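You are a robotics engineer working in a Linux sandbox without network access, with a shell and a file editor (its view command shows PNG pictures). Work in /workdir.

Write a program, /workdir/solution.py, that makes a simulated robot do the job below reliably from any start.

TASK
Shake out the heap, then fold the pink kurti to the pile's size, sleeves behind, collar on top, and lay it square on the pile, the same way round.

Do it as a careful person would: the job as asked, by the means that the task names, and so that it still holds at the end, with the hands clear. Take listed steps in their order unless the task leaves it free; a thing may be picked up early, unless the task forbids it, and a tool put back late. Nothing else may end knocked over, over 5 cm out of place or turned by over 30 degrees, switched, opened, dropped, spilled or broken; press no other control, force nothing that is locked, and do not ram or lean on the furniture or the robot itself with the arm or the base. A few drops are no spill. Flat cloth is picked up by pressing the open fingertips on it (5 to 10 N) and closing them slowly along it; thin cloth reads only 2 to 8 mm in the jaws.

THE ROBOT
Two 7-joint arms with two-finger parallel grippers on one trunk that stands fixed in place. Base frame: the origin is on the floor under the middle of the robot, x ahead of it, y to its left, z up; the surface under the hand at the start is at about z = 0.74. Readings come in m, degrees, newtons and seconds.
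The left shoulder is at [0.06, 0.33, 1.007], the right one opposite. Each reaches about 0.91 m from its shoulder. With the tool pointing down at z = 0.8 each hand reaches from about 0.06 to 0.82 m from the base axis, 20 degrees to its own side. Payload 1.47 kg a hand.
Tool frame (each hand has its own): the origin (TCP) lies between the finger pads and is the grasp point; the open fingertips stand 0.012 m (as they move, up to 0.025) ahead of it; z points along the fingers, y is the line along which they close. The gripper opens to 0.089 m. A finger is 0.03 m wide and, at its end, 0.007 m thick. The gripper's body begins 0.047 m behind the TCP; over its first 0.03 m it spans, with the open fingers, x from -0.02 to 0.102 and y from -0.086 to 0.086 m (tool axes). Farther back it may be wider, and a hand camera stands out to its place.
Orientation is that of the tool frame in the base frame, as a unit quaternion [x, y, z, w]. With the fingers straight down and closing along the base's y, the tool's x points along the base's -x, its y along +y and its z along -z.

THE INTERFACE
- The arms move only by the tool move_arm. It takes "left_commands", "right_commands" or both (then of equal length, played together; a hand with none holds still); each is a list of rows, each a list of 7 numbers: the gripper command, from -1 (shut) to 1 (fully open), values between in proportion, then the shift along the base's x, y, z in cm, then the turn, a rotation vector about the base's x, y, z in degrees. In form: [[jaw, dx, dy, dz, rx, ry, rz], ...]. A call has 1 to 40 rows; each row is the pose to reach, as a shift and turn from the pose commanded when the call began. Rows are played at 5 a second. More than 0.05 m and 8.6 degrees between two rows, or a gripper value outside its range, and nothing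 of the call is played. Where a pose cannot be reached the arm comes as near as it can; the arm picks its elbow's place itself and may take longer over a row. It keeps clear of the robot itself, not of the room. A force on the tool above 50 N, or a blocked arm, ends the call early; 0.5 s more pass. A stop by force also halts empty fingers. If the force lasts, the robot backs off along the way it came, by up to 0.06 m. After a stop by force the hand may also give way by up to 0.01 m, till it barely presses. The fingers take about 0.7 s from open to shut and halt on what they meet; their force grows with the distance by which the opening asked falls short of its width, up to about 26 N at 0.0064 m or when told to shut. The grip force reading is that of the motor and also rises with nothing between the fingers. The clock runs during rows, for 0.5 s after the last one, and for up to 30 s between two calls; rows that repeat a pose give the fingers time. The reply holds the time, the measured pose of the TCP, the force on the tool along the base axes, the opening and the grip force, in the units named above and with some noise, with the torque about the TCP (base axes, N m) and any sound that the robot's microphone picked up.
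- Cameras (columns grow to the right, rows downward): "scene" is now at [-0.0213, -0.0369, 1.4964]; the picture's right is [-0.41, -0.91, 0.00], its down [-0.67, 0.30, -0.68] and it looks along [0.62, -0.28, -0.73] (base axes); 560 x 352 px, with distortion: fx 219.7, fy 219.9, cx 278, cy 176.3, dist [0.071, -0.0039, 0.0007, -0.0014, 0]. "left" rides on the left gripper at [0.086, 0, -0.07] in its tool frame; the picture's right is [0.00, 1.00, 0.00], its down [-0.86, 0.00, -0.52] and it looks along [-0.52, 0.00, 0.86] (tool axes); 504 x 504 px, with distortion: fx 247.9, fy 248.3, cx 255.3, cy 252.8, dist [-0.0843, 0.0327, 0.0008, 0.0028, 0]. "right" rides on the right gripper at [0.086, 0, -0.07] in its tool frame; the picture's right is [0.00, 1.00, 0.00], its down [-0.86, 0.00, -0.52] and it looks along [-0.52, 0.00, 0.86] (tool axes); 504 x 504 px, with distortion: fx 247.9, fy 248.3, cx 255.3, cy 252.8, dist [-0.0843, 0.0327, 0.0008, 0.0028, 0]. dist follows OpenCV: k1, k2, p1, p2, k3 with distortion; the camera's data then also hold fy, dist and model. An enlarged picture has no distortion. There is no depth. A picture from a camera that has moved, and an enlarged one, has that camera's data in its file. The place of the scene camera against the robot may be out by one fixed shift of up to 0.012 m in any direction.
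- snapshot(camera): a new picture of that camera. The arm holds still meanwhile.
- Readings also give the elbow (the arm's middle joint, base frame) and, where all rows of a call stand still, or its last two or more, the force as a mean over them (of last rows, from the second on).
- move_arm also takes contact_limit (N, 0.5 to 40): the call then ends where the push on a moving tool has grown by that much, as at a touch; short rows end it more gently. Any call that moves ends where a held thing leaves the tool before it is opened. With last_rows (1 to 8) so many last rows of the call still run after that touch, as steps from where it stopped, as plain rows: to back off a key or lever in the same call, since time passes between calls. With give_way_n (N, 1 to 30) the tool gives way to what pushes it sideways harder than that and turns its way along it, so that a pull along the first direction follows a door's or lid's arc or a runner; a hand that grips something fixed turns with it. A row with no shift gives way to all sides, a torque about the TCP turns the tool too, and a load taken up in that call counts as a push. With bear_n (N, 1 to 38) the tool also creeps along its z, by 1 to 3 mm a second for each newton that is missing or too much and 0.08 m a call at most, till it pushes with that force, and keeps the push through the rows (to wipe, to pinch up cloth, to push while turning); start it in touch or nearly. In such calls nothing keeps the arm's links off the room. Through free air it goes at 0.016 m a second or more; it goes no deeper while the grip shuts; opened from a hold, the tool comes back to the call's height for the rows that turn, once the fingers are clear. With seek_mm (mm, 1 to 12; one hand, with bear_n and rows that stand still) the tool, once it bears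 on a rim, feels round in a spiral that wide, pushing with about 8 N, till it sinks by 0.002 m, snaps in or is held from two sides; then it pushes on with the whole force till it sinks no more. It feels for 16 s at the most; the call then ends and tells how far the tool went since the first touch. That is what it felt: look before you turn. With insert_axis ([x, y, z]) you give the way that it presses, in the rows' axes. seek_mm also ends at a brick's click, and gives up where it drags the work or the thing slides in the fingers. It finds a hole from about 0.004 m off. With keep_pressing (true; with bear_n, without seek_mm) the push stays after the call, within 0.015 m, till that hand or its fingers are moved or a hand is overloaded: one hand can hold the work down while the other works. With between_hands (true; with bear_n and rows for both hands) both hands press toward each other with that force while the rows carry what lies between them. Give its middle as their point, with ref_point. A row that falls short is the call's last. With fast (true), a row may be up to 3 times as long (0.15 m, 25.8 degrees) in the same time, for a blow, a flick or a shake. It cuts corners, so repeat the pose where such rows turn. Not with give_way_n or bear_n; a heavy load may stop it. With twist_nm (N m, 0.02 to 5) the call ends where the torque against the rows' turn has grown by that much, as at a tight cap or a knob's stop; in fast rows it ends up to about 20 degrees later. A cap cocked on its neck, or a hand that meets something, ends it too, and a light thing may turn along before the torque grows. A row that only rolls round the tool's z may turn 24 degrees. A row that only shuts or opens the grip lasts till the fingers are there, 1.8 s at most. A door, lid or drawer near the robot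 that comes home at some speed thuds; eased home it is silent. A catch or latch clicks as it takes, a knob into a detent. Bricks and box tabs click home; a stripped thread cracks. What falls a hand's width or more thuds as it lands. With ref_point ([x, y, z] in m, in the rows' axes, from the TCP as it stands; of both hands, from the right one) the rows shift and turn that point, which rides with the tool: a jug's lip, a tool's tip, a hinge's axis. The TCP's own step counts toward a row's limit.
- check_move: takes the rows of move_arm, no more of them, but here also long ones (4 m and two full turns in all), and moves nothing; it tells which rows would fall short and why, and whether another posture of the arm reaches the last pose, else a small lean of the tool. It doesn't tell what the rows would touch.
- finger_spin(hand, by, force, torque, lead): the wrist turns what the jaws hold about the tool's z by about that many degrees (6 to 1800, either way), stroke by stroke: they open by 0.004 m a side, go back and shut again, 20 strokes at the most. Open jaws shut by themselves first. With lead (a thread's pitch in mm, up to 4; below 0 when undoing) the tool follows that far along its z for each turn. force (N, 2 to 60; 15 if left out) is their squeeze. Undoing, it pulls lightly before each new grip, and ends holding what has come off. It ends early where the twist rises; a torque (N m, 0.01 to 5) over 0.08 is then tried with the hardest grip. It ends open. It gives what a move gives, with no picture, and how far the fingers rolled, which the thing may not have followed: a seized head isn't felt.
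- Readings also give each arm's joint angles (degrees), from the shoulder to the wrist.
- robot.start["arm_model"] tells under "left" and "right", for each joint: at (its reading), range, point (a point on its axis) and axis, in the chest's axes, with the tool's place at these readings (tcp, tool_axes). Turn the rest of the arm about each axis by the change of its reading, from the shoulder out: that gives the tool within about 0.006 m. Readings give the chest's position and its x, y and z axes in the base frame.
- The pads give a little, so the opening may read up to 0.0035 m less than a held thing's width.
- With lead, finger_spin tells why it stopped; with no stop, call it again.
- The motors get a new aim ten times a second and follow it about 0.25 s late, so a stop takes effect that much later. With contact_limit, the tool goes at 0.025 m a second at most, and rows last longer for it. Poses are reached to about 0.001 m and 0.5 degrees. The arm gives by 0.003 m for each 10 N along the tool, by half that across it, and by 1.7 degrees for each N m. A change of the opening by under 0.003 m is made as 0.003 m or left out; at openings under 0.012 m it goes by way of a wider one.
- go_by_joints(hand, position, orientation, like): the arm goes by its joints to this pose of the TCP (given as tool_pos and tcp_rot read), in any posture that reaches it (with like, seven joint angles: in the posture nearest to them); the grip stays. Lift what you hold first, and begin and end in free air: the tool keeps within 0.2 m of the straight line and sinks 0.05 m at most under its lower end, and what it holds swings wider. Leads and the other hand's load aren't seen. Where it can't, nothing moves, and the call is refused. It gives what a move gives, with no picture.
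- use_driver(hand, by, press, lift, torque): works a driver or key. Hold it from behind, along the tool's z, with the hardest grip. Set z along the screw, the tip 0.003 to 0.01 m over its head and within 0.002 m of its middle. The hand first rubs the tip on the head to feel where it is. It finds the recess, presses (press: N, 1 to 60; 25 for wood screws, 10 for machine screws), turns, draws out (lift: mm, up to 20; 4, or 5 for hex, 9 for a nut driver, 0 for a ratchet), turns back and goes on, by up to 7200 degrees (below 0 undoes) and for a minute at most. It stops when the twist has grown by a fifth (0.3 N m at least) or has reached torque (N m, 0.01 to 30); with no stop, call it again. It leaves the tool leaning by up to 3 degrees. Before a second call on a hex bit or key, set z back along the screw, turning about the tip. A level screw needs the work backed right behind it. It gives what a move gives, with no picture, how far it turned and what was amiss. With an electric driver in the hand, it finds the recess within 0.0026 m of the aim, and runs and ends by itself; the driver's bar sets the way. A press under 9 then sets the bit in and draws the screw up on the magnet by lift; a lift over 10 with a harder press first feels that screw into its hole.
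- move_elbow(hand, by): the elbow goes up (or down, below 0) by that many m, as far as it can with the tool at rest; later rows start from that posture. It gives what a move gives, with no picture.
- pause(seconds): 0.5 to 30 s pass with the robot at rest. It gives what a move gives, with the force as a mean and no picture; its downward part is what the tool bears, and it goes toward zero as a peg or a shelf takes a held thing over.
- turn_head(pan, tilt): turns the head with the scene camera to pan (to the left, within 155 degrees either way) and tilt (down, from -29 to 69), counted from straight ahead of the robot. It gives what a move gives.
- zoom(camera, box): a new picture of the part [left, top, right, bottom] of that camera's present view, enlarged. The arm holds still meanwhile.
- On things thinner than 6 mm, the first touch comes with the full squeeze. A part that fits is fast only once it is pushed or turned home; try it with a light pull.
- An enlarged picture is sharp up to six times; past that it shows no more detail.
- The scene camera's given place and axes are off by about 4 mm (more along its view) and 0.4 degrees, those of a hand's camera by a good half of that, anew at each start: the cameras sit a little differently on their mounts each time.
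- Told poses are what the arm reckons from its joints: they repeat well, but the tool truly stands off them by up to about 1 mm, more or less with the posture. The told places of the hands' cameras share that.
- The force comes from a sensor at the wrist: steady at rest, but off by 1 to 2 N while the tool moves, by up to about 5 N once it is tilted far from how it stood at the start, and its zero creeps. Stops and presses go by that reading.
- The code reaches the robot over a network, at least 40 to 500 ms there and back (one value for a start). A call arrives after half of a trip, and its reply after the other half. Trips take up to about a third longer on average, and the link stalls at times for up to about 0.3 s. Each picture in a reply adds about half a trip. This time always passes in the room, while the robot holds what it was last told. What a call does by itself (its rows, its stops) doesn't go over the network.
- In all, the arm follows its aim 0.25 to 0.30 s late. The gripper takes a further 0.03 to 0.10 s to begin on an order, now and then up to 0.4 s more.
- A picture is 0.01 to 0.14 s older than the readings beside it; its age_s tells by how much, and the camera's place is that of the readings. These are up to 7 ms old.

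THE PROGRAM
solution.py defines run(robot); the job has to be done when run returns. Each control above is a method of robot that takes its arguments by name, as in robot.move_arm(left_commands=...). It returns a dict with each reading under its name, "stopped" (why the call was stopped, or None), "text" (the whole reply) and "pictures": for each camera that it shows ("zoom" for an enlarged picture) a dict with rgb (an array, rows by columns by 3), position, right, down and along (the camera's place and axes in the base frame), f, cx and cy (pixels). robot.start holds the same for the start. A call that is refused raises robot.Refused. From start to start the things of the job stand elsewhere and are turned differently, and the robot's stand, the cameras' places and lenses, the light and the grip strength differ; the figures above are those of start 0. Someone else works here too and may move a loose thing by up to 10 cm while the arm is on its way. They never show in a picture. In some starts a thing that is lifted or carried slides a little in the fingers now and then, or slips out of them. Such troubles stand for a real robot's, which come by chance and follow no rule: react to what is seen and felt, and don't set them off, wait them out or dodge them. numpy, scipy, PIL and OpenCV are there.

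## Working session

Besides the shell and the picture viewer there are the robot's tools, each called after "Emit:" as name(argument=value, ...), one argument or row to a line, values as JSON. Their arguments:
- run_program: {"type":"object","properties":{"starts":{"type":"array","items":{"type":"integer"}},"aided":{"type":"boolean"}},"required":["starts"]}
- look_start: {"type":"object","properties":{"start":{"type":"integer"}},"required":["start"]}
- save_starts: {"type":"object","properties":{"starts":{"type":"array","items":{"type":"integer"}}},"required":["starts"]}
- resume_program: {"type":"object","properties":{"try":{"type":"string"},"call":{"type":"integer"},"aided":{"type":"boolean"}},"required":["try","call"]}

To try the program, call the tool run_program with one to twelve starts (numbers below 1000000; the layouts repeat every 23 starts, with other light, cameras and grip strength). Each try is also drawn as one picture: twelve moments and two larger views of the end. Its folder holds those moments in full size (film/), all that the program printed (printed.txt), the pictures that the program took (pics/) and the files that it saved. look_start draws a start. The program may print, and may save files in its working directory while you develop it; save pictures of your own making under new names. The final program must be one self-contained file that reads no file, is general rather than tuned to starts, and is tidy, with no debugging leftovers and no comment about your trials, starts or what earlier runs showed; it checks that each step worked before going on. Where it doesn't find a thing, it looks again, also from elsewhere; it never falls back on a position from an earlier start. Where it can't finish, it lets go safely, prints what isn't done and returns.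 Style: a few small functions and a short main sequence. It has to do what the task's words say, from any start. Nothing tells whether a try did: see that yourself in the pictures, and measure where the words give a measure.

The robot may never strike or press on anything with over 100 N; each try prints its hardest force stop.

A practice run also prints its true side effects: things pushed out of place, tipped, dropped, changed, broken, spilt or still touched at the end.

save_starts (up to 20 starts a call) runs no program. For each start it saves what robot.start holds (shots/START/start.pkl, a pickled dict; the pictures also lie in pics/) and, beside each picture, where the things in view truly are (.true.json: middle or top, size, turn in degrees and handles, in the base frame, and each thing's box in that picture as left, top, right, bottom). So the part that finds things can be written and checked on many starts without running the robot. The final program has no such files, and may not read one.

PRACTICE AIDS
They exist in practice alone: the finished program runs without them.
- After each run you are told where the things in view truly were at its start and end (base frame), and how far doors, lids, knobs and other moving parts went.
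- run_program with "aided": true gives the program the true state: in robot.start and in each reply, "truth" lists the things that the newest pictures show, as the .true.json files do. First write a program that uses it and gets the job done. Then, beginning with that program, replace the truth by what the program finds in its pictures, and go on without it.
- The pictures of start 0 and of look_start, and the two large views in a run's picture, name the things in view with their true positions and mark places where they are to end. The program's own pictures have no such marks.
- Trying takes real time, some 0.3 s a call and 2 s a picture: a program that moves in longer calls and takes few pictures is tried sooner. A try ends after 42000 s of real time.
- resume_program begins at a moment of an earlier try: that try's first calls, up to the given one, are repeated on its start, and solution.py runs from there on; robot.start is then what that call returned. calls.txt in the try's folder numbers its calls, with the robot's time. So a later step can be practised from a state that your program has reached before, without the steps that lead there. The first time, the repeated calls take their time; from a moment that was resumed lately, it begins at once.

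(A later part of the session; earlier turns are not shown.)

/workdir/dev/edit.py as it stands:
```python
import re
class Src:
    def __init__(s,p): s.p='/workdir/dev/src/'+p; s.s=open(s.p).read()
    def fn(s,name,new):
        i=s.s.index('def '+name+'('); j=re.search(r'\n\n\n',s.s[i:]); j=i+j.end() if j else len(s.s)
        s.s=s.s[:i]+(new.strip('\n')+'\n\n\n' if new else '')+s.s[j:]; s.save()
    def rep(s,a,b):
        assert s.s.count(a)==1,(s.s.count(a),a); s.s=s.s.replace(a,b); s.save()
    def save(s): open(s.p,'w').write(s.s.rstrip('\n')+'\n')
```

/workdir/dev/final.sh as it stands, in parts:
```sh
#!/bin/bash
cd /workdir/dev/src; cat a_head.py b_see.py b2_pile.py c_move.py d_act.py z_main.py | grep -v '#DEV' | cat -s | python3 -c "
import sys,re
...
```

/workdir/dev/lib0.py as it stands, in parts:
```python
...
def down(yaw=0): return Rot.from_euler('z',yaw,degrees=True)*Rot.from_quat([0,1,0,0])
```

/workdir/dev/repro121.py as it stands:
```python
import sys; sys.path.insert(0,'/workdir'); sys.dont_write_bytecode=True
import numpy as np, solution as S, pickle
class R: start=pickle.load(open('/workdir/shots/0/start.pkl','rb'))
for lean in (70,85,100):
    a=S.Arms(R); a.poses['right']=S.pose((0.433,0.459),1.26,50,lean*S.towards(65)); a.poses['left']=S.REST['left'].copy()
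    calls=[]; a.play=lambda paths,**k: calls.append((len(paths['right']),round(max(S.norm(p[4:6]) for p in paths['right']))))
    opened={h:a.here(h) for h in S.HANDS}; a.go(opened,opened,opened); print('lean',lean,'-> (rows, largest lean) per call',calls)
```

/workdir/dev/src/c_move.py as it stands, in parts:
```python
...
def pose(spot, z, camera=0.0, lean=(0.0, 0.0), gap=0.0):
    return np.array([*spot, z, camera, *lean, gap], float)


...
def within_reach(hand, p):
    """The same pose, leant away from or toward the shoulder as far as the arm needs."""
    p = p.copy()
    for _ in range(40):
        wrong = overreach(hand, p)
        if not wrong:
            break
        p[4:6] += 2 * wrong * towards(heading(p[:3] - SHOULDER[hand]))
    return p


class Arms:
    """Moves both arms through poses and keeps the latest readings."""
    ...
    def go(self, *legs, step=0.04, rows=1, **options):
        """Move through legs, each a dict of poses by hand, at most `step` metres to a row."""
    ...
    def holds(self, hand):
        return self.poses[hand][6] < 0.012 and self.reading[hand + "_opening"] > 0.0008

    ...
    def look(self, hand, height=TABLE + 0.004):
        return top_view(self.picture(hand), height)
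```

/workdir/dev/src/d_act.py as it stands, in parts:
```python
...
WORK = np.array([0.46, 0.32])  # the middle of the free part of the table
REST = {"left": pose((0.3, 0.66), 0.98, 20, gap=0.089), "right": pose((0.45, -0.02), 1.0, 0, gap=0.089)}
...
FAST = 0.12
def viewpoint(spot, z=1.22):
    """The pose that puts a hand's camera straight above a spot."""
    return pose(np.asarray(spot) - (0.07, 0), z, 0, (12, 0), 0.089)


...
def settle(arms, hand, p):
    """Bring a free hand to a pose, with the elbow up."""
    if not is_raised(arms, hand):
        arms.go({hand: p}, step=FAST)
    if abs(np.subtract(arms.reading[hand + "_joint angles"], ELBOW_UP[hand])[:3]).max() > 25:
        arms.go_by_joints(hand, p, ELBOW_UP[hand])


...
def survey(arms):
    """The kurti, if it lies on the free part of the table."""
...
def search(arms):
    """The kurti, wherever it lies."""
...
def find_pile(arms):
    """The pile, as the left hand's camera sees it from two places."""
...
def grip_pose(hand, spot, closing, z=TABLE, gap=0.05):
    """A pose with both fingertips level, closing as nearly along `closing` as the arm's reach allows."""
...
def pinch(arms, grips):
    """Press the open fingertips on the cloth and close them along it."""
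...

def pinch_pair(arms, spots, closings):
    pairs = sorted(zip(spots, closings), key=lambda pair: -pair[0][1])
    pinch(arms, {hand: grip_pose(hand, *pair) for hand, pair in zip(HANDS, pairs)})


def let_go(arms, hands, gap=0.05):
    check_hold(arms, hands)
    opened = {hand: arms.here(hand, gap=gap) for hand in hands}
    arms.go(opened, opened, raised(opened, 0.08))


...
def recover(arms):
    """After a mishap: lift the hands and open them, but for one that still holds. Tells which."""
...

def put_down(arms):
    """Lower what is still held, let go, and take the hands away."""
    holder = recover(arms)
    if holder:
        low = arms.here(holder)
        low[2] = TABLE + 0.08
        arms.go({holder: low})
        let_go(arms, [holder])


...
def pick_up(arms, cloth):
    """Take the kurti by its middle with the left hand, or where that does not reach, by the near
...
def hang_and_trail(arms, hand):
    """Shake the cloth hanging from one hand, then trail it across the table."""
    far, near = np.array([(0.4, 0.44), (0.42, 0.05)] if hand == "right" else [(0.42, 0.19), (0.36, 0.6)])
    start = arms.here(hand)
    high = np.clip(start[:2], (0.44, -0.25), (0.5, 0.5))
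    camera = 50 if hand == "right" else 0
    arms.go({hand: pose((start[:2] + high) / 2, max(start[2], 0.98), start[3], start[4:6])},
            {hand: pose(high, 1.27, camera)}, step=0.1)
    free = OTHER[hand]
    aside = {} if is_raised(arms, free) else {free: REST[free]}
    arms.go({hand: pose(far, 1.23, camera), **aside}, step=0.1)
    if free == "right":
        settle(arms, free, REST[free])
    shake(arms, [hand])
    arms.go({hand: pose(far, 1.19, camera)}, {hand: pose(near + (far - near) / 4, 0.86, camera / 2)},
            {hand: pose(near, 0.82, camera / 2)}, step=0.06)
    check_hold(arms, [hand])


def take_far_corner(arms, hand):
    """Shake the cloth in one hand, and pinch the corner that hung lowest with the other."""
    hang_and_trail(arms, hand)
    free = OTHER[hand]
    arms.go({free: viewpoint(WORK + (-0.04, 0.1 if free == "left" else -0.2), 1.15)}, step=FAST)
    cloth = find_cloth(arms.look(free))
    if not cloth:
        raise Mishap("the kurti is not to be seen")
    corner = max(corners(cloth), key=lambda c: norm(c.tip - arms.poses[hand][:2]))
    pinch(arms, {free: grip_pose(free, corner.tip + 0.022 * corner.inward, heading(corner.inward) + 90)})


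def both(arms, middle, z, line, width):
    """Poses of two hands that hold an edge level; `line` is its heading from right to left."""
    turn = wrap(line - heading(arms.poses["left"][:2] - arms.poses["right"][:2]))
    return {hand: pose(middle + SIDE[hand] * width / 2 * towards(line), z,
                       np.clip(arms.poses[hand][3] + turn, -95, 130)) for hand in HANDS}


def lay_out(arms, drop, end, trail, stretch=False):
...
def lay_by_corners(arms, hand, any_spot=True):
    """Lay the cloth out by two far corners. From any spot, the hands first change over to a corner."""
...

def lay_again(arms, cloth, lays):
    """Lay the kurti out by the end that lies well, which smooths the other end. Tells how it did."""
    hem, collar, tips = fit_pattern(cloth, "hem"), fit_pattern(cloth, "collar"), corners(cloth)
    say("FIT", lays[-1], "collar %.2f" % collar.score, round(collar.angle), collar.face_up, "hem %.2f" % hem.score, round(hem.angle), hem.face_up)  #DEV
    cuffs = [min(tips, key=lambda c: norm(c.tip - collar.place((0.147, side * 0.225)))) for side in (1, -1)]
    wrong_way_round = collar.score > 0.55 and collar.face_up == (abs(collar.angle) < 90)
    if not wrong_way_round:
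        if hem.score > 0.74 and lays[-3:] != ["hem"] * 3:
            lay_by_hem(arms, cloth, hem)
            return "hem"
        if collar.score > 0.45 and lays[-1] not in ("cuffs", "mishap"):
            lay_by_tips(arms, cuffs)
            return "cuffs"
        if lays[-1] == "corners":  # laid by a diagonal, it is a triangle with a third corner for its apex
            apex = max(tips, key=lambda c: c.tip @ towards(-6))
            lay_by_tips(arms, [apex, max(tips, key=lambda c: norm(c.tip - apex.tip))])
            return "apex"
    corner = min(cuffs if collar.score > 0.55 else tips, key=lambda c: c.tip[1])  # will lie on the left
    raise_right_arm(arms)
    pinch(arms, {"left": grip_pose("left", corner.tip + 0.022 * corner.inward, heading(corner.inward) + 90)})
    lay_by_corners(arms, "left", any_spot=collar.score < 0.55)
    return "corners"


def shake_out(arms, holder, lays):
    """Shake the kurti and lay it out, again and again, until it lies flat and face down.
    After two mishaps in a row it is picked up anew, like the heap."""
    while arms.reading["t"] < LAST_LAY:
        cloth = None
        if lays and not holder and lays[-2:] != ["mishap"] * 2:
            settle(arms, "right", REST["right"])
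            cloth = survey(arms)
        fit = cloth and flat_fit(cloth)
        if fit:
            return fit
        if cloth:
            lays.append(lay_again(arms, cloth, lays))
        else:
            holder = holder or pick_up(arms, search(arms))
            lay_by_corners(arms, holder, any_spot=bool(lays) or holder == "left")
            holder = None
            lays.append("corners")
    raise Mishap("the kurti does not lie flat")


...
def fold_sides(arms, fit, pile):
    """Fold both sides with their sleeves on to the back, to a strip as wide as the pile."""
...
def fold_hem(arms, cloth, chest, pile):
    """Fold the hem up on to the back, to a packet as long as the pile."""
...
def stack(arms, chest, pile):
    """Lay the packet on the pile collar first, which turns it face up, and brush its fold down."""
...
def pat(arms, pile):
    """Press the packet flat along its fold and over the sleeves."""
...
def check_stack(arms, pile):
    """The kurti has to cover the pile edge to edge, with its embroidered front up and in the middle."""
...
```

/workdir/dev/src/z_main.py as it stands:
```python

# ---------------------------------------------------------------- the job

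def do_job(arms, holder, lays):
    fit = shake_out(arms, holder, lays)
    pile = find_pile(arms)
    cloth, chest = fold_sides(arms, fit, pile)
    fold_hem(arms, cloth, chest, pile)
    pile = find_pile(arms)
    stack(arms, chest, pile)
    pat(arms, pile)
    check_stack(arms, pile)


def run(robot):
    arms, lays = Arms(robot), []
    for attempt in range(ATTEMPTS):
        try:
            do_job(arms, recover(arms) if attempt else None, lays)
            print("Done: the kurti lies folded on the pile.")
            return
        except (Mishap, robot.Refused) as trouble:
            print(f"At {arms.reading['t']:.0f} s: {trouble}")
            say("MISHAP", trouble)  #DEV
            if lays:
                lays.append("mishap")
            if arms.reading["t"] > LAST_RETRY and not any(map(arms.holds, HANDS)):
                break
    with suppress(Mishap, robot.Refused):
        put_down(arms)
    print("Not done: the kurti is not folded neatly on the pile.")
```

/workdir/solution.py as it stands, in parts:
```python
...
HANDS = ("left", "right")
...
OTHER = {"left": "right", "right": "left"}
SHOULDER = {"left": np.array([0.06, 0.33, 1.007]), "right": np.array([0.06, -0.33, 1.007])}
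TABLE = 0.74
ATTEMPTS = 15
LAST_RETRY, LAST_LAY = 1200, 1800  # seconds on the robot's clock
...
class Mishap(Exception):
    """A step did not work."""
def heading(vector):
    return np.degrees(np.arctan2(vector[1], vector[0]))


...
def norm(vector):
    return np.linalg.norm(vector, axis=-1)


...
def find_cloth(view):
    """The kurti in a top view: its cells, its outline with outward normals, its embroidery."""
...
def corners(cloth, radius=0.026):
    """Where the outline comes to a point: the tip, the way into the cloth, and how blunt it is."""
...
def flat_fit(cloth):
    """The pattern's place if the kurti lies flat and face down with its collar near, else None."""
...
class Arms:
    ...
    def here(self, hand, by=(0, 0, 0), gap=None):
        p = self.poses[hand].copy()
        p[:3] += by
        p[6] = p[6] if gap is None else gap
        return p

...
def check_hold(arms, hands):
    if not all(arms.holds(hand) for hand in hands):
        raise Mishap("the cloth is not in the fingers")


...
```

```bash
cd /workdir/dev; python3 - <<'E'
from edit import Src
c=Src('c_move.py')
c.rep('''    """The same pose, leant away from or toward the shoulder as far as the arm needs."""''','''    """The same pose, leant away from or toward the shoulder as the arm needs, by 75 degrees at most."""''')
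c.rep('''        if not wrong:
            break''','''        if not wrong or norm(p[4:6]) > 73:
            break''')
d=Src('d_act.py')
d.rep('''def pinch_pair(''','''def pinch_corner(arms, hand, corner):
    pinch(arms, {hand: grip_pose(hand, corner.tip + 0.022 * corner.inward, heading(corner.inward) + 90)})


def pinch_pair(''')
d.fn('put_down','''def put_down(arms):
    """Lower what is still held, and let go of it."""
    low = {hand: pose(p[:2], TABLE + 0.08, p[3]) for hand, p in arms.poses.items() if arms.holds(hand)}
    if low:
        with suppress(arms.robot.Refused):
            arms.go(low, contact_limit=10)
        let_go(arms, low)
''')
d.rep('''    high = np.clip(start[:2], (0.44, -0.25), (0.5, 0.5))''','''    high = np.clip(start[:2], (0.44, -0.25), (0.5, 0.3 if hand == "right" else 0.5))''')
d.fn('take_far_corner','''def take_far_corner(arms, hand):
    """Shake the cloth in one hand, and pinch the corner that hung lowest with the other.
    While the cloth stays bunched up, the first hand takes that corner itself and shakes again."""
    free = OTHER[hand]
    for _ in range(4):
        hang_and_trail(arms, hand)
        arms.go({free: viewpoint(WORK + (-0.04, 0.1 if free == "left" else -0.2), 1.15)}, step=FAST)
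        cloth = find_cloth(arms.look(free))
        if not cloth:
            raise Mishap("the kurti is not to be seen")
        held = arms.poses[hand][:2]
        corner = max(corners(cloth), key=lambda c: norm(c.tip - held))
        if norm(corner.tip - held) > 0.2 and norm(corner.tip - SHOULDER[free][:2]) < 0.78:
            pinch_corner(arms, free, corner)
            return
        let_go(arms, [hand])
        pinch_corner(arms, hand, corner)
    raise Mishap("the kurti does not fall open")
''')
d.rep('''    pinch(arms, {"left": grip_pose("left", corner.tip + 0.022 * corner.inward, heading(corner.inward) + 90)})
''','''    pinch_corner(arms, "left", corner)
''')
d.fn('shake_out','''def shake_out(arms, history):
    """Shake the kurti and lay it out, again and again, until it lies flat and face down.
    After two mishaps in a row it is put down and picked up anew, like the heap."""
    if history[-2:] == ["mishap"] * 2:
        history.append("heap")
        put_down(arms)
    holder = recover(arms) if "mishap" in history else None
    while arms.reading["t"] < LAST_LAY:
        cloth = None
        if history[-1] != "heap" and not holder:
            settle(arms, "right", REST["right"])
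            cloth = survey(arms)
        fit = cloth and flat_fit(cloth)
        if fit:
            return fit
        if cloth:
            history.append(lay_again(arms, cloth, history))
        else:
            holder = holder or pick_up(arms, search(arms))
            lay_by_corners(arms, holder, any_spot=holder == "left" or "corners" in history)
            holder = None
            history.append("corners")
    raise Mishap("the kurti does not lie flat")
''')
i,j=d.s.index('def lay_again'),d.s.index('def shake_out')
import re
d.s=d.s[:i]+re.sub(r'\blays\b','history',d.s[i:j])+d.s[j:]; d.save()
open('/workdir/dev/src/z_main.py','w').write('''

# ---------------------------------------------------------------- the job

def do_job(arms, history):
    fit = shake_out(arms, history)
    pile = find_pile(arms)
    cloth, chest = fold_sides(arms, fit, pile)
    fold_hem(arms, cloth, chest, pile)
    pile = find_pile(arms)
    stack(arms, chest, pile)
    pat(arms, pile)
    check_stack(arms, pile)


def run(robot):
    arms = Arms(robot)
    history = ["heap"]  # each way in which the kurti was laid out, and each mishap, in order
    for _ in range(ATTEMPTS):
        try:
            do_job(arms, history)
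            print("Done: the kurti lies folded on the pile.")
            return
        except (Mishap, robot.Refused) as trouble:
            print(f"At {arms.reading['t']:.0f} s: {trouble}")
            history.append("mishap")
            if arms.reading["t"] > LAST_RETRY and not any(map(arms.holds, HANDS)):
                break
    with suppress(Mishap, robot.Refused):
        put_down(arms)
        recover(arms)
    print("Not done: the kurti is not folded neatly on the pile.")
''')
E
./final.sh; cd /workdir; python3 dev/repro121.py; python3 dev/fuzz.py; sed -n '/^def lay_again/,/^def shake_out/p' solution.py; timeout 900 python3 dev/mock.py 2 2>&1 | grep -v -E "WALL|REACH|grep" | head -12; sed -n '/^def stack/,/^def pat/p' dev/src/d_act.py
```

```text
901 /workdir/solution.py
lean 70 -> (rows, largest lean) per call [(5, 74)]
lean 85 -> (rows, largest lean) per call [(3, 85)]
lean 100 -> (rows, largest lean) per call [(3, 100)]
far right lean 70 overreach 0
high 121 lean 74 overreach 1
high clipped lean 56 overreach 0
near left lean 0 overreach 0
{(20, False): [0.92, 0.9, 0.0], (20, True): [0.94, 0.87, 0.0], (60, False): [0.92, 0.9, 0.0], (60, True): [0.96, 0.92, 0.0], (110, False): [0.92, 0.95, 0.0], (110, True): [0.92, 0.88, 0.0]}
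def lay_again(arms, cloth, history):
    """Lay the kurti out by the end that lies well, which smooths the other end. Tells how it did."""
    hem, collar, tips = fit_pattern(cloth, "hem"), fit_pattern(cloth, "collar"), corners(cloth)
    cuffs = [min(tips, key=lambda c: norm(c.tip - collar.place((0.147, side * 0.225)))) for side in (1, -1)]
    wrong_way_round = collar.score > 0.55 and collar.face_up == (abs(collar.angle) < 90)
    if not wrong_way_round:
        if hem.score > 0.74 and history[-3:] != ["hem"] * 3:
            lay_by_hem(arms, cloth, hem)
            return "hem"
        if collar.score > 0.45 and history[-1] not in ("cuffs", "mishap"):
            lay_by_tips(arms, cuffs)
            return "cuffs"
        if history[-1] == "corners":  # laid by a diagonal, it is a triangle with a third corner for its apex
            apex = max(tips, key=lambda c: c.tip @ towards(-6))
            lay_by_tips(arms, [apex, max(tips, key=lambda c: norm(c.tip - apex.tip))])
            return "apex"
    corner = min(cuffs if collar.score > 0.55 else tips, key=lambda c: c.tip[1])  # will lie on the left
    raise_right_arm(arms)
    pinch_corner(arms, "left", corner)
    lay_by_corners(arms, "left", any_spot=collar.score < 0.55)
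    return "corners"


def shake_out(arms, history):
At 229 s: the kurti is not face up on the pile
At 380 s: the kurti is not face up on the pile
At 595 s: the kurti is not face up on the pile
At 746 s: the kurti is not face up on the pile
At 961 s: the kurti is not face up on the pile
At 1111 s: the kurti is not face up on the pile
At 1326 s: the kurti is not face up on the pile
Not done: the kurti is not folded neatly on the pile.
variant 2 t 1334
def stack(arms, chest, pile):
    """Lay the packet on the pile collar first, which turns it face up, and brush its fold down."""
    end = 0.015 - lift_packet(arms, chest, pile)
    at = lambda along, up, gap=0: side_by_side(pile.place((along, 0.003)), pile.angle, pile.level + up,
                                               gap, tilt=5)
    arms.go(at(0.13, 0.28), step=0.045)
    arms.robot.snapshot(camera="scene")  #DEV
    arms.go(*[at(0.13, 0.28)] * 3, at(0.13, 0.21), at(-0.02, 0.06), at(end, 0.04), step=0.03)
    check_hold(arms, HANDS)
    say("NOTE held", [round(1e4 * arms.reading[hand + "_opening"]) for hand in HANDS], arms.reading["left_grip_force"], arms.reading["left_contact_force"][0], arms.reading["right_contact_force"][0])  #DEV
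    arms.go(*[at(end, 0.04, 0.05)] * 2, at(end - 0.045, 0.04, 0.05), at(end - 0.045, 0.12, 0.05), step=0.02)
    part_hands(arms)


def pat(arms, pile):
```

```bash
cd /workdir; cp solution.py dev/final_v3.py; cat > dev/src/e27.py <<'E'


# ---- practice only: own faults, to exercise the recovery
import os, traceback
CASE = int(os.getcwd().split("start")[-1]) % 12 if "start" in os.getcwd() else int(os.environ.get("CASE", 0))
LOG = open("log.txt", "w", buffering=1)
def open_hands(arms, hands):
    o = {h: arms.here(h, gap=0.03) for h in hands}; arms.go(o, o, o)
def after(name, action, times=1, skip=0):
    old = globals()[name]; left = [times, skip]
    def new(arms, *a, **k):
        r = old(arms, *a, **k)
        if left[1] > 0: left[1] -= 1
        elif left[0] > 0:
            left[0] -= 1; action(arms)
        return r
    globals()[name] = new
def fail(arms): raise Mishap("(forced)")
def lose(*hands):
    def act(arms): open_hands(arms, hands); check_hold(arms, hands)
    return act
if CASE in (0, 1, 2): after("check_stack", fail)
if CASE == 3: after("lift_packet", lose("right"))
if CASE == 4: after("lift_packet", lose("left"))
if CASE == 5: after("lift_packet", lose("left", "right"))
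if CASE == 6:
    def over_pile(arms):
        arms.go({"right": pose((0.48, -0.25), 1.2, 60)}, {"right": pose((0.44, -0.1), 1.15, 50)}, step=0.1); lose("right")(arms)
    after("pick_up", over_pile)
if CASE == 7: after("shake", lose("left"), skip=1)
if CASE == 8: after("fold_sides", fail)
if CASE == 9: after("fold_hem", fail)
if CASE == 10: after("shake", fail, times=2, skip=1)
if CASE == 11: after("shake", fail, times=2)
for _n in ("pick_up", "hang_and_trail", "pinch_corner", "lay_by_corners", "lay_by_tips", "lay_by_hem", "put_down", "recover", "search", "fold_sides", "check_stack"):
    def _wrap(old, n):
        def new(arms, *a, **k):
            print(f"{arms.reading['t']:.0f} {n}", *[x for x in a if isinstance(x, str)], file=LOG)
            try: return old(arms, *a, **k)
            except Exception as e:
                print("   !", e, [f.name for f in traceback.extract_tb(e.__traceback__)], {h: (arms.poses[h].round(2).tolist(), arms.reading[h + "_joint angles"]) for h in HANDS}, file=LOG); raise
        return new
    globals()[_n] = _wrap(globals()[_n], _n)
E
cat dev/final_v3.py dev/src/e27.py > solution.py; for c in 3 4 5 6 7 10 11; do echo case $c; CASE=$c timeout 100 python3 -u dev/mock.py 2 2>&1 | grep -v -E "WALL|REACH|grep" | head -4 & wait; done 2>&1 | cut -c1-200
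```

```text
case 3
At 192 s: the cloth is not in the fingers
At 390 s: the kurti is not face up on the pile
At 541 s: the kurti is not face up on the pile
At 756 s: the kurti is not face up on the pile
case 4
At 192 s: the cloth is not in the fingers
At 394 s: the kurti is not face up on the pile
At 545 s: the kurti is not face up on the pile
At 760 s: the kurti is not face up on the pile
case 5
At 192 s: the cloth is not in the fingers
At 343 s: the kurti is not face up on the pile
At 558 s: the kurti is not face up on the pile
At 708 s: the kurti is not face up on the pile
case 6
At 15 s: the cloth is not in the fingers
At 250 s: the kurti is not face up on the pile
At 400 s: the kurti is not face up on the pile
At 615 s: the kurti is not face up on the pile
case 7
At 35 s: the cloth is not in the fingers
At 256 s: the kurti is not face up on the pile
At 407 s: the kurti is not face up on the pile
At 622 s: the kurti is not face up on the pile
case 10
At 34 s: (forced)
At 44 s: (forced)
At 283 s: the kurti is not face up on the pile
At 434 s: the kurti is not face up on the pile
case 11
At 18 s: (forced)
At 27 s: (forced)
At 268 s: the kurti is not face up on the pile
At 418 s: the kurti is not face up on the pile
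```

Emit:
run_program(
  starts=[144,145,146,147,148,149,150,151,152,153,154,155],
)

```text
start 144: the program ran to its end; ended at 1056 s after 411 calls; force stops 0; side effects: none; picture: runs/027_start144/film.png
truly, at the start (base frame, m): pink kurti middle [0.667, -0.291, 0.772], its own corners (two of the hem, then the upper outer ends) [[0.641, -0.216, 0.741], [0.668, -0.284, 0.741], [0.586, -0.366, 0.741], [0.726, -0.217, 0.741]], the middle of its top edge [0.668, -0.378, 0.745], 21% lying open; folded yellow kurti middle [0.463, -0.099, 0.771], turned -91.0 degrees; folded green kurti middle [0.473, -0.097, 0.75], turned -94.0 degrees
truly, at the end (base frame, m): pink kurti middle [0.449, -0.101, 0.795], its own corners (two of the hem, then the upper outer ends) [[0.528, -0.075, 0.787], [0.523, -0.115, 0.79], [0.499, -0.184, 0.786], [0.515, -0.099, 0.799]], the middle of its top edge [0.571, -0.109, 0.783], 29% lying open; folded yellow kurti middle [0.463, -0.099, 0.771], turned -91.0 degrees; folded green kurti middle [0.473, -0.097, 0.75], turned -94.0 degrees
At 305 s: (forced)
Done: the kurti lies folded on the pile.

start 145: the program ran to its end; ended at 1276 s after 598 calls; force stops 0; side effects: none; picture: runs/027_start145/film.png
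truly, at the start (base frame, m): pink kurti middle [0.648, -0.333, 0.772], its own corners (two of the hem, then the upper outer ends) [[0.666, -0.256, 0.741], [0.653, -0.328, 0.741], [0.54, -0.354, 0.741], [0.737, -0.302, 0.741]], the middle of its top edge [0.603, -0.408, 0.745], 20% lying open; folded yellow kurti middle [0.425, -0.099, 0.771], turned -61.0 degrees; folded green kurti middle [0.431, -0.094, 0.75], turned -64.0 degrees
truly, at the end (base frame, m): pink kurti middle [0.412, -0.105, 0.794], its own corners (two of the hem, then the upper outer ends) [[0.467, -0.023, 0.785], [0.492, -0.099, 0.783], [0.468, -0.127, 0.801], [0.422, -0.024, 0.796]], the middle of its top edge [0.528, -0.056, 0.783], 29% lying open; folded yellow kurti middle [0.425, -0.099, 0.771], turned -61.0 degrees; folded green kurti middle [0.431, -0.094, 0.75], turned -64.0 degrees
At 267 s: the fold is not square or not of the pile's size
At 608 s: (forced)
At 945 s: the kurti is not square on the pile
Done: the kurti lies folded on the pile.

start 146: the program ran to its end; ended at 1438 s after 653 calls; force stops 0; side effects: none; picture: runs/027_start146/film.png
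truly, at the start (base frame, m): pink kurti middle [0.656, -0.368, 0.772], its own corners (two of the hem, then the upper outer ends) [[0.662, -0.289, 0.741], [0.66, -0.362, 0.741], [0.552, -0.404, 0.741], [0.739, -0.324, 0.741]], the middle of its top edge [0.622, -0.448, 0.745], 21% lying open; folded yellow kurti middle [0.449, -0.1, 0.771], turned -62.0 degrees; folded green kurti middle [0.456, -0.096, 0.75], turned -65.0 degrees
truly, at the end (base frame, m): pink kurti middle [0.422, -0.111, 0.794], its own corners (two of the hem, then the upper outer ends) [[0.477, -0.044, 0.788], [0.49, -0.094, 0.787], [0.51, -0.141, 0.786], [0.434, -0.066, 0.791]], the middle of its top edge [0.528, -0.05, 0.77], 30% lying open; folded yellow kurti middle [0.425, -0.112, 0.771], turned -61.0 degrees; folded green kurti middle [0.432, -0.107, 0.75], turned -64.0 degrees; pearl thread middle [0.658, 0.663, 0.745]
At 263 s: the kurti is not square on the pile
At 588 s: the kurti is not square on the pile
At 1430 s: (forced)
Not done: the kurti is not folded neatly on the pile.

start 147: the program ran to its end; ended at 542 s after 245 calls; force stops 0; side effects: none; picture: runs/027_start147/film.png
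truly, at the start (base frame, m): pink kurti middle [0.659, -0.269, 0.772], its own corners (two of the hem, then the upper outer ends) [[0.669, -0.191, 0.741], [0.663, -0.263, 0.741], [0.553, -0.3, 0.741], [0.745, -0.23, 0.741]], the middle of its top edge [0.621, -0.348, 0.745], 21% lying open; folded yellow kurti middle [0.389, -0.096, 0.771], turned -91.0 degrees; folded green kurti middle [0.399, -0.095, 0.75], turned -94.0 degrees
truly, at the end (base frame, m): pink kurti middle [0.384, -0.092, 0.794], its own corners (two of the hem, then the upper outer ends) [[0.47, -0.043, 0.787], [0.469, -0.126, 0.79], [0.417, -0.141, 0.792], [0.422, -0.033, 0.794]], the middle of its top edge [0.507, -0.103, 0.776], 29% lying open; folded yellow kurti middle [0.389, -0.096, 0.771], turned -91.0 degrees; folded green kurti middle [0.399, -0.095, 0.75], turned -94.0 degrees
At 231 s: the cloth is not in the fingers
Done: the kurti lies folded on the pile.

start 148: the program ran to its end; ended at 789 s after 315 calls; force stops 0; side effects: none; picture: runs/027_start148/film.png
truly, at the start (base frame, m): pink kurti middle [0.664, -0.377, 0.772], its own corners (two of the hem, then the upper outer ends) [[0.656, -0.298, 0.741], [0.667, -0.37, 0.741], [0.567, -0.43, 0.741], [0.738, -0.32, 0.741]], the middle of its top edge [0.644, -0.462, 0.745], 20% lying open; folded yellow kurti middle [0.433, -0.093, 0.771], turned -109.0 degrees; folded green kurti middle [0.442, -0.091, 0.75], turned -111.0 degrees
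truly, at the end (base frame, m): pink kurti middle [0.426, -0.088, 0.792], its own corners (two of the hem, then the upper outer ends) [[0.516, -0.1, 0.787], [0.491, -0.149, 0.785], [0.435, -0.16, 0.796], [0.472, -0.105, 0.789]], the middle of its top edge [0.54, -0.138, 0.782], 31% lying open; folded yellow kurti middle [0.433, -0.093, 0.771], turned -109.0 degrees; folded green kurti middle [0.442, -0.091, 0.75], turned -111.0 degrees
At 235 s: the cloth is not in the fingers
Done: the kurti lies folded on the pile.

start 149: the program ran to its end; ended at 1292 s after 575 calls; force stops 0; side effects: none; picture: runs/027_start149/film.png
truly, at the start (base frame, m): pink kurti middle [0.686, -0.284, 0.772], its own corners (two of the hem, then the upper outer ends) [[0.654, -0.212, 0.741], [0.687, -0.277, 0.741], [0.61, -0.365, 0.741], [0.739, -0.206, 0.741]], the middle of its top edge [0.693, -0.371, 0.745], 21% lying open; folded yellow kurti middle [0.399, -0.14, 0.771], turned -100.0 degrees; folded green kurti middle [0.409, -0.143, 0.75], turned -102.0 degrees
truly, at the end (base frame, m): pink kurti middle [0.402, -0.138, 0.793], its own corners (two of the hem, then the upper outer ends) [[0.491, -0.101, 0.787], [0.464, -0.175, 0.787], [0.434, -0.205, 0.794], [0.456, -0.123, 0.794]], the middle of its top edge [0.523, -0.155, 0.765], 30% lying open; folded yellow kurti middle [0.399, -0.14, 0.771], turned -100.0 degrees; folded green kurti middle [0.409, -0.143, 0.75], turned -102.0 degrees
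At 246 s: the cloth is not in the fingers
At 672 s: the kurti is not square on the pile
Done: the kurti lies folded on the pile.

start 150: the program ran to its end; ended at 368 s after 178 calls; force stops 0; side effects: none; picture: runs/027_start150/film.png
truly, at the start (base frame, m): pink kurti middle [0.563, -0.361, 0.772], its own corners (two of the hem, then the upper outer ends) [[0.568, -0.282, 0.741], [0.567, -0.354, 0.741], [0.46, -0.399, 0.741], [0.646, -0.315, 0.741]], the middle of its top edge [0.531, -0.442, 0.745], 20% lying open; folded yellow kurti middle [0.417, -0.139, 0.771], turned -77.0 degrees; folded green kurti middle [0.427, -0.127, 0.75], turned -79.0 degrees
truly, at the end (base frame, m): pink kurti middle [0.406, -0.144, 0.795], its own corners (two of the hem, then the upper outer ends) [[0.496, -0.08, 0.788], [0.417, -0.17, 0.783], [0.435, -0.19, 0.796], [0.441, -0.054, 0.786]], the middle of its top edge [0.53, -0.133, 0.783], 28% lying open; folded yellow kurti middle [0.417, -0.139, 0.771], turned -77.0 degrees; folded green kurti middle [0.427, -0.127, 0.75], turned -79.0 degrees
At 20 s: the cloth is not in the fingers
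Done: the kurti lies folded on the pile.

start 151: the program ran to its end; ended at 296 s after 142 calls; force stops 0; side effects: none; picture: runs/027_start151/film.png
truly, at the start (base frame, m): pink kurti middle [0.607, -0.357, 0.772], its own corners (two of the hem, then the upper outer ends) [[0.605, -0.278, 0.741], [0.611, -0.35, 0.741], [0.507, -0.404, 0.741], [0.686, -0.304, 0.741]], the middle of its top edge [0.582, -0.44, 0.745], 21% lying open; folded yellow kurti middle [0.444, -0.09, 0.771], turned -82.0 degrees; folded green kurti middle [0.455, -0.079, 0.75], turned -85.0 degrees
truly, at the end (base frame, m): pink kurti middle [0.439, -0.087, 0.793], its own corners (two of the hem, then the upper outer ends) [[0.524, -0.045, 0.79], [0.542, -0.12, 0.783], [0.471, -0.143, 0.794], [0.454, -0.039, 0.79]], the middle of its top edge [0.554, -0.073, 0.783], 28% lying open; folded yellow kurti middle [0.444, -0.09, 0.771], turned -82.0 degrees; folded green kurti middle [0.455, -0.079, 0.75], turned -85.0 degrees
At 53 s: the cloth is not in the fingers
Done: the kurti lies folded on the pile.

start 152: the program ran to its end; ended at 822 s after 332 calls; force stops 0; side effects: none; picture: runs/027_start152/film.png
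truly, at the start (base frame, m): pink kurti middle [0.672, -0.365, 0.772], its own corners (two of the hem, then the upper outer ends) [[0.659, -0.286, 0.741], [0.674, -0.358, 0.741], [0.579, -0.425, 0.741], [0.742, -0.302, 0.741]], the middle of its top edge [0.658, -0.451, 0.745], 21% lying open; folded yellow kurti middle [0.434, -0.116, 0.771], turned -103.0 degrees; folded green kurti middle [0.444, -0.116, 0.75], turned -106.0 degrees
truly, at the end (base frame, m): pink kurti middle [0.439, -0.115, 0.793], its own corners (two of the hem, then the upper outer ends) [[0.513, -0.111, 0.789], [0.514, -0.159, 0.786], [0.456, -0.195, 0.796], [0.485, -0.116, 0.792]], the middle of its top edge [0.547, -0.155, 0.77], 29% lying open; folded yellow kurti middle [0.434, -0.116, 0.771], turned -103.0 degrees; folded green kurti middle [0.444, -0.116, 0.75], turned -106.0 degrees
At 188 s: (forced)
Done: the kurti lies folded on the pile.

start 153: the program ran to its end; ended at 1675 s after 675 calls; force stops 0; side effects: none; picture: runs/027_start153/film.png
truly, at the start (base frame, m): pink kurti middle [0.697, -0.318, 0.772], its own corners (two of the hem, then the upper outer ends) [[0.693, -0.238, 0.741], [0.701, -0.311, 0.741], [0.599, -0.367, 0.741], [0.774, -0.263, 0.741]], the middle of its top edge [0.675, -0.402, 0.745], 20% lying open; folded yellow kurti middle [0.438, -0.096, 0.771], turned -80.0 degrees; folded green kurti middle [0.449, -0.084, 0.75], turned -82.0 degrees
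truly, at the end (base frame, m): pink kurti middle [0.427, -0.092, 0.794], its own corners (two of the hem, then the upper outer ends) [[0.509, -0.02, 0.79], [0.523, -0.1, 0.787], [0.472, -0.144, 0.795], [0.461, -0.044, 0.799]], the middle of its top edge [0.545, -0.07, 0.783], 28% lying open; folded yellow kurti middle [0.438, -0.096, 0.771], turned -79.0 degrees; folded green kurti middle [0.449, -0.084, 0.75], turned -82.0 degrees
At 207 s: (forced)
At 659 s: the kurti is not square on the pile
Done: the kurti lies folded on the pile.

start 154: the program ran to its end; ended at 615 s after 243 calls; force stops 0; side effects: none; picture: runs/027_start154/film.png
truly, at the start (base frame, m): pink kurti middle [0.659, -0.266, 0.772], its own corners (two of the hem, then the upper outer ends) [[0.67, -0.187, 0.741], [0.663, -0.26, 0.741], [0.552, -0.294, 0.741], [0.745, -0.227, 0.741]], the middle of its top edge [0.62, -0.343, 0.745], 21% lying open; folded yellow kurti middle [0.409, -0.062, 0.771], turned -114.0 degrees; folded green kurti middle [0.419, -0.057, 0.75], turned -116.0 degrees
truly, at the end (base frame, m): pink kurti middle [0.395, -0.049, 0.795], its own corners (two of the hem, then the upper outer ends) [[0.49, -0.048, 0.789], [0.461, -0.125, 0.786], [0.399, -0.119, 0.8], [0.404, -0.008, 0.79]], the middle of its top edge [0.503, -0.1, 0.783], 27% lying open; folded yellow kurti middle [0.41, -0.062, 0.771], turned -114.0 degrees; folded green kurti middle [0.419, -0.057, 0.75], turned -116.0 degrees
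At 59 s: (forced)
At 72 s: (forced)
Done: the kurti lies folded on the pile.

start 155: the program ran to its end; ended at 972 s after 399 calls; force stops 0; side effects: none; picture: runs/027_start155/film.png
truly, at the start (base frame, m): pink kurti middle [0.661, -0.354, 0.772], its own corners (two of the hem, then the upper outer ends) [[0.676, -0.276, 0.741], [0.666, -0.348, 0.741], [0.554, -0.378, 0.741], [0.749, -0.32, 0.741]], the middle of its top edge [0.619, -0.43, 0.745], 21% lying open; folded yellow kurti middle [0.39, -0.119, 0.771], turned -108.0 degrees; folded green kurti middle [0.399, -0.117, 0.75], turned -110.0 degrees
truly, at the end (base frame, m): pink kurti middle [0.386, -0.116, 0.792], its own corners (two of the hem, then the upper outer ends) [[0.459, -0.054, 0.788], [0.431, -0.224, 0.789], [0.402, -0.208, 0.793], [0.464, -0.062, 0.787]], the middle of its top edge [0.508, -0.148, 0.768], 32% lying open; folded yellow kurti middle [0.39, -0.119, 0.771], turned -108.0 degrees; folded green kurti middle [0.399, -0.117, 0.75], turned -110.0 degrees
At 27 s: (forced)
At 37 s: (forced)
At 469 s: the kurti is not square on the pile
At 624 s: the cloth is not in the fingers
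Done: the kurti lies folded on the pile.
```

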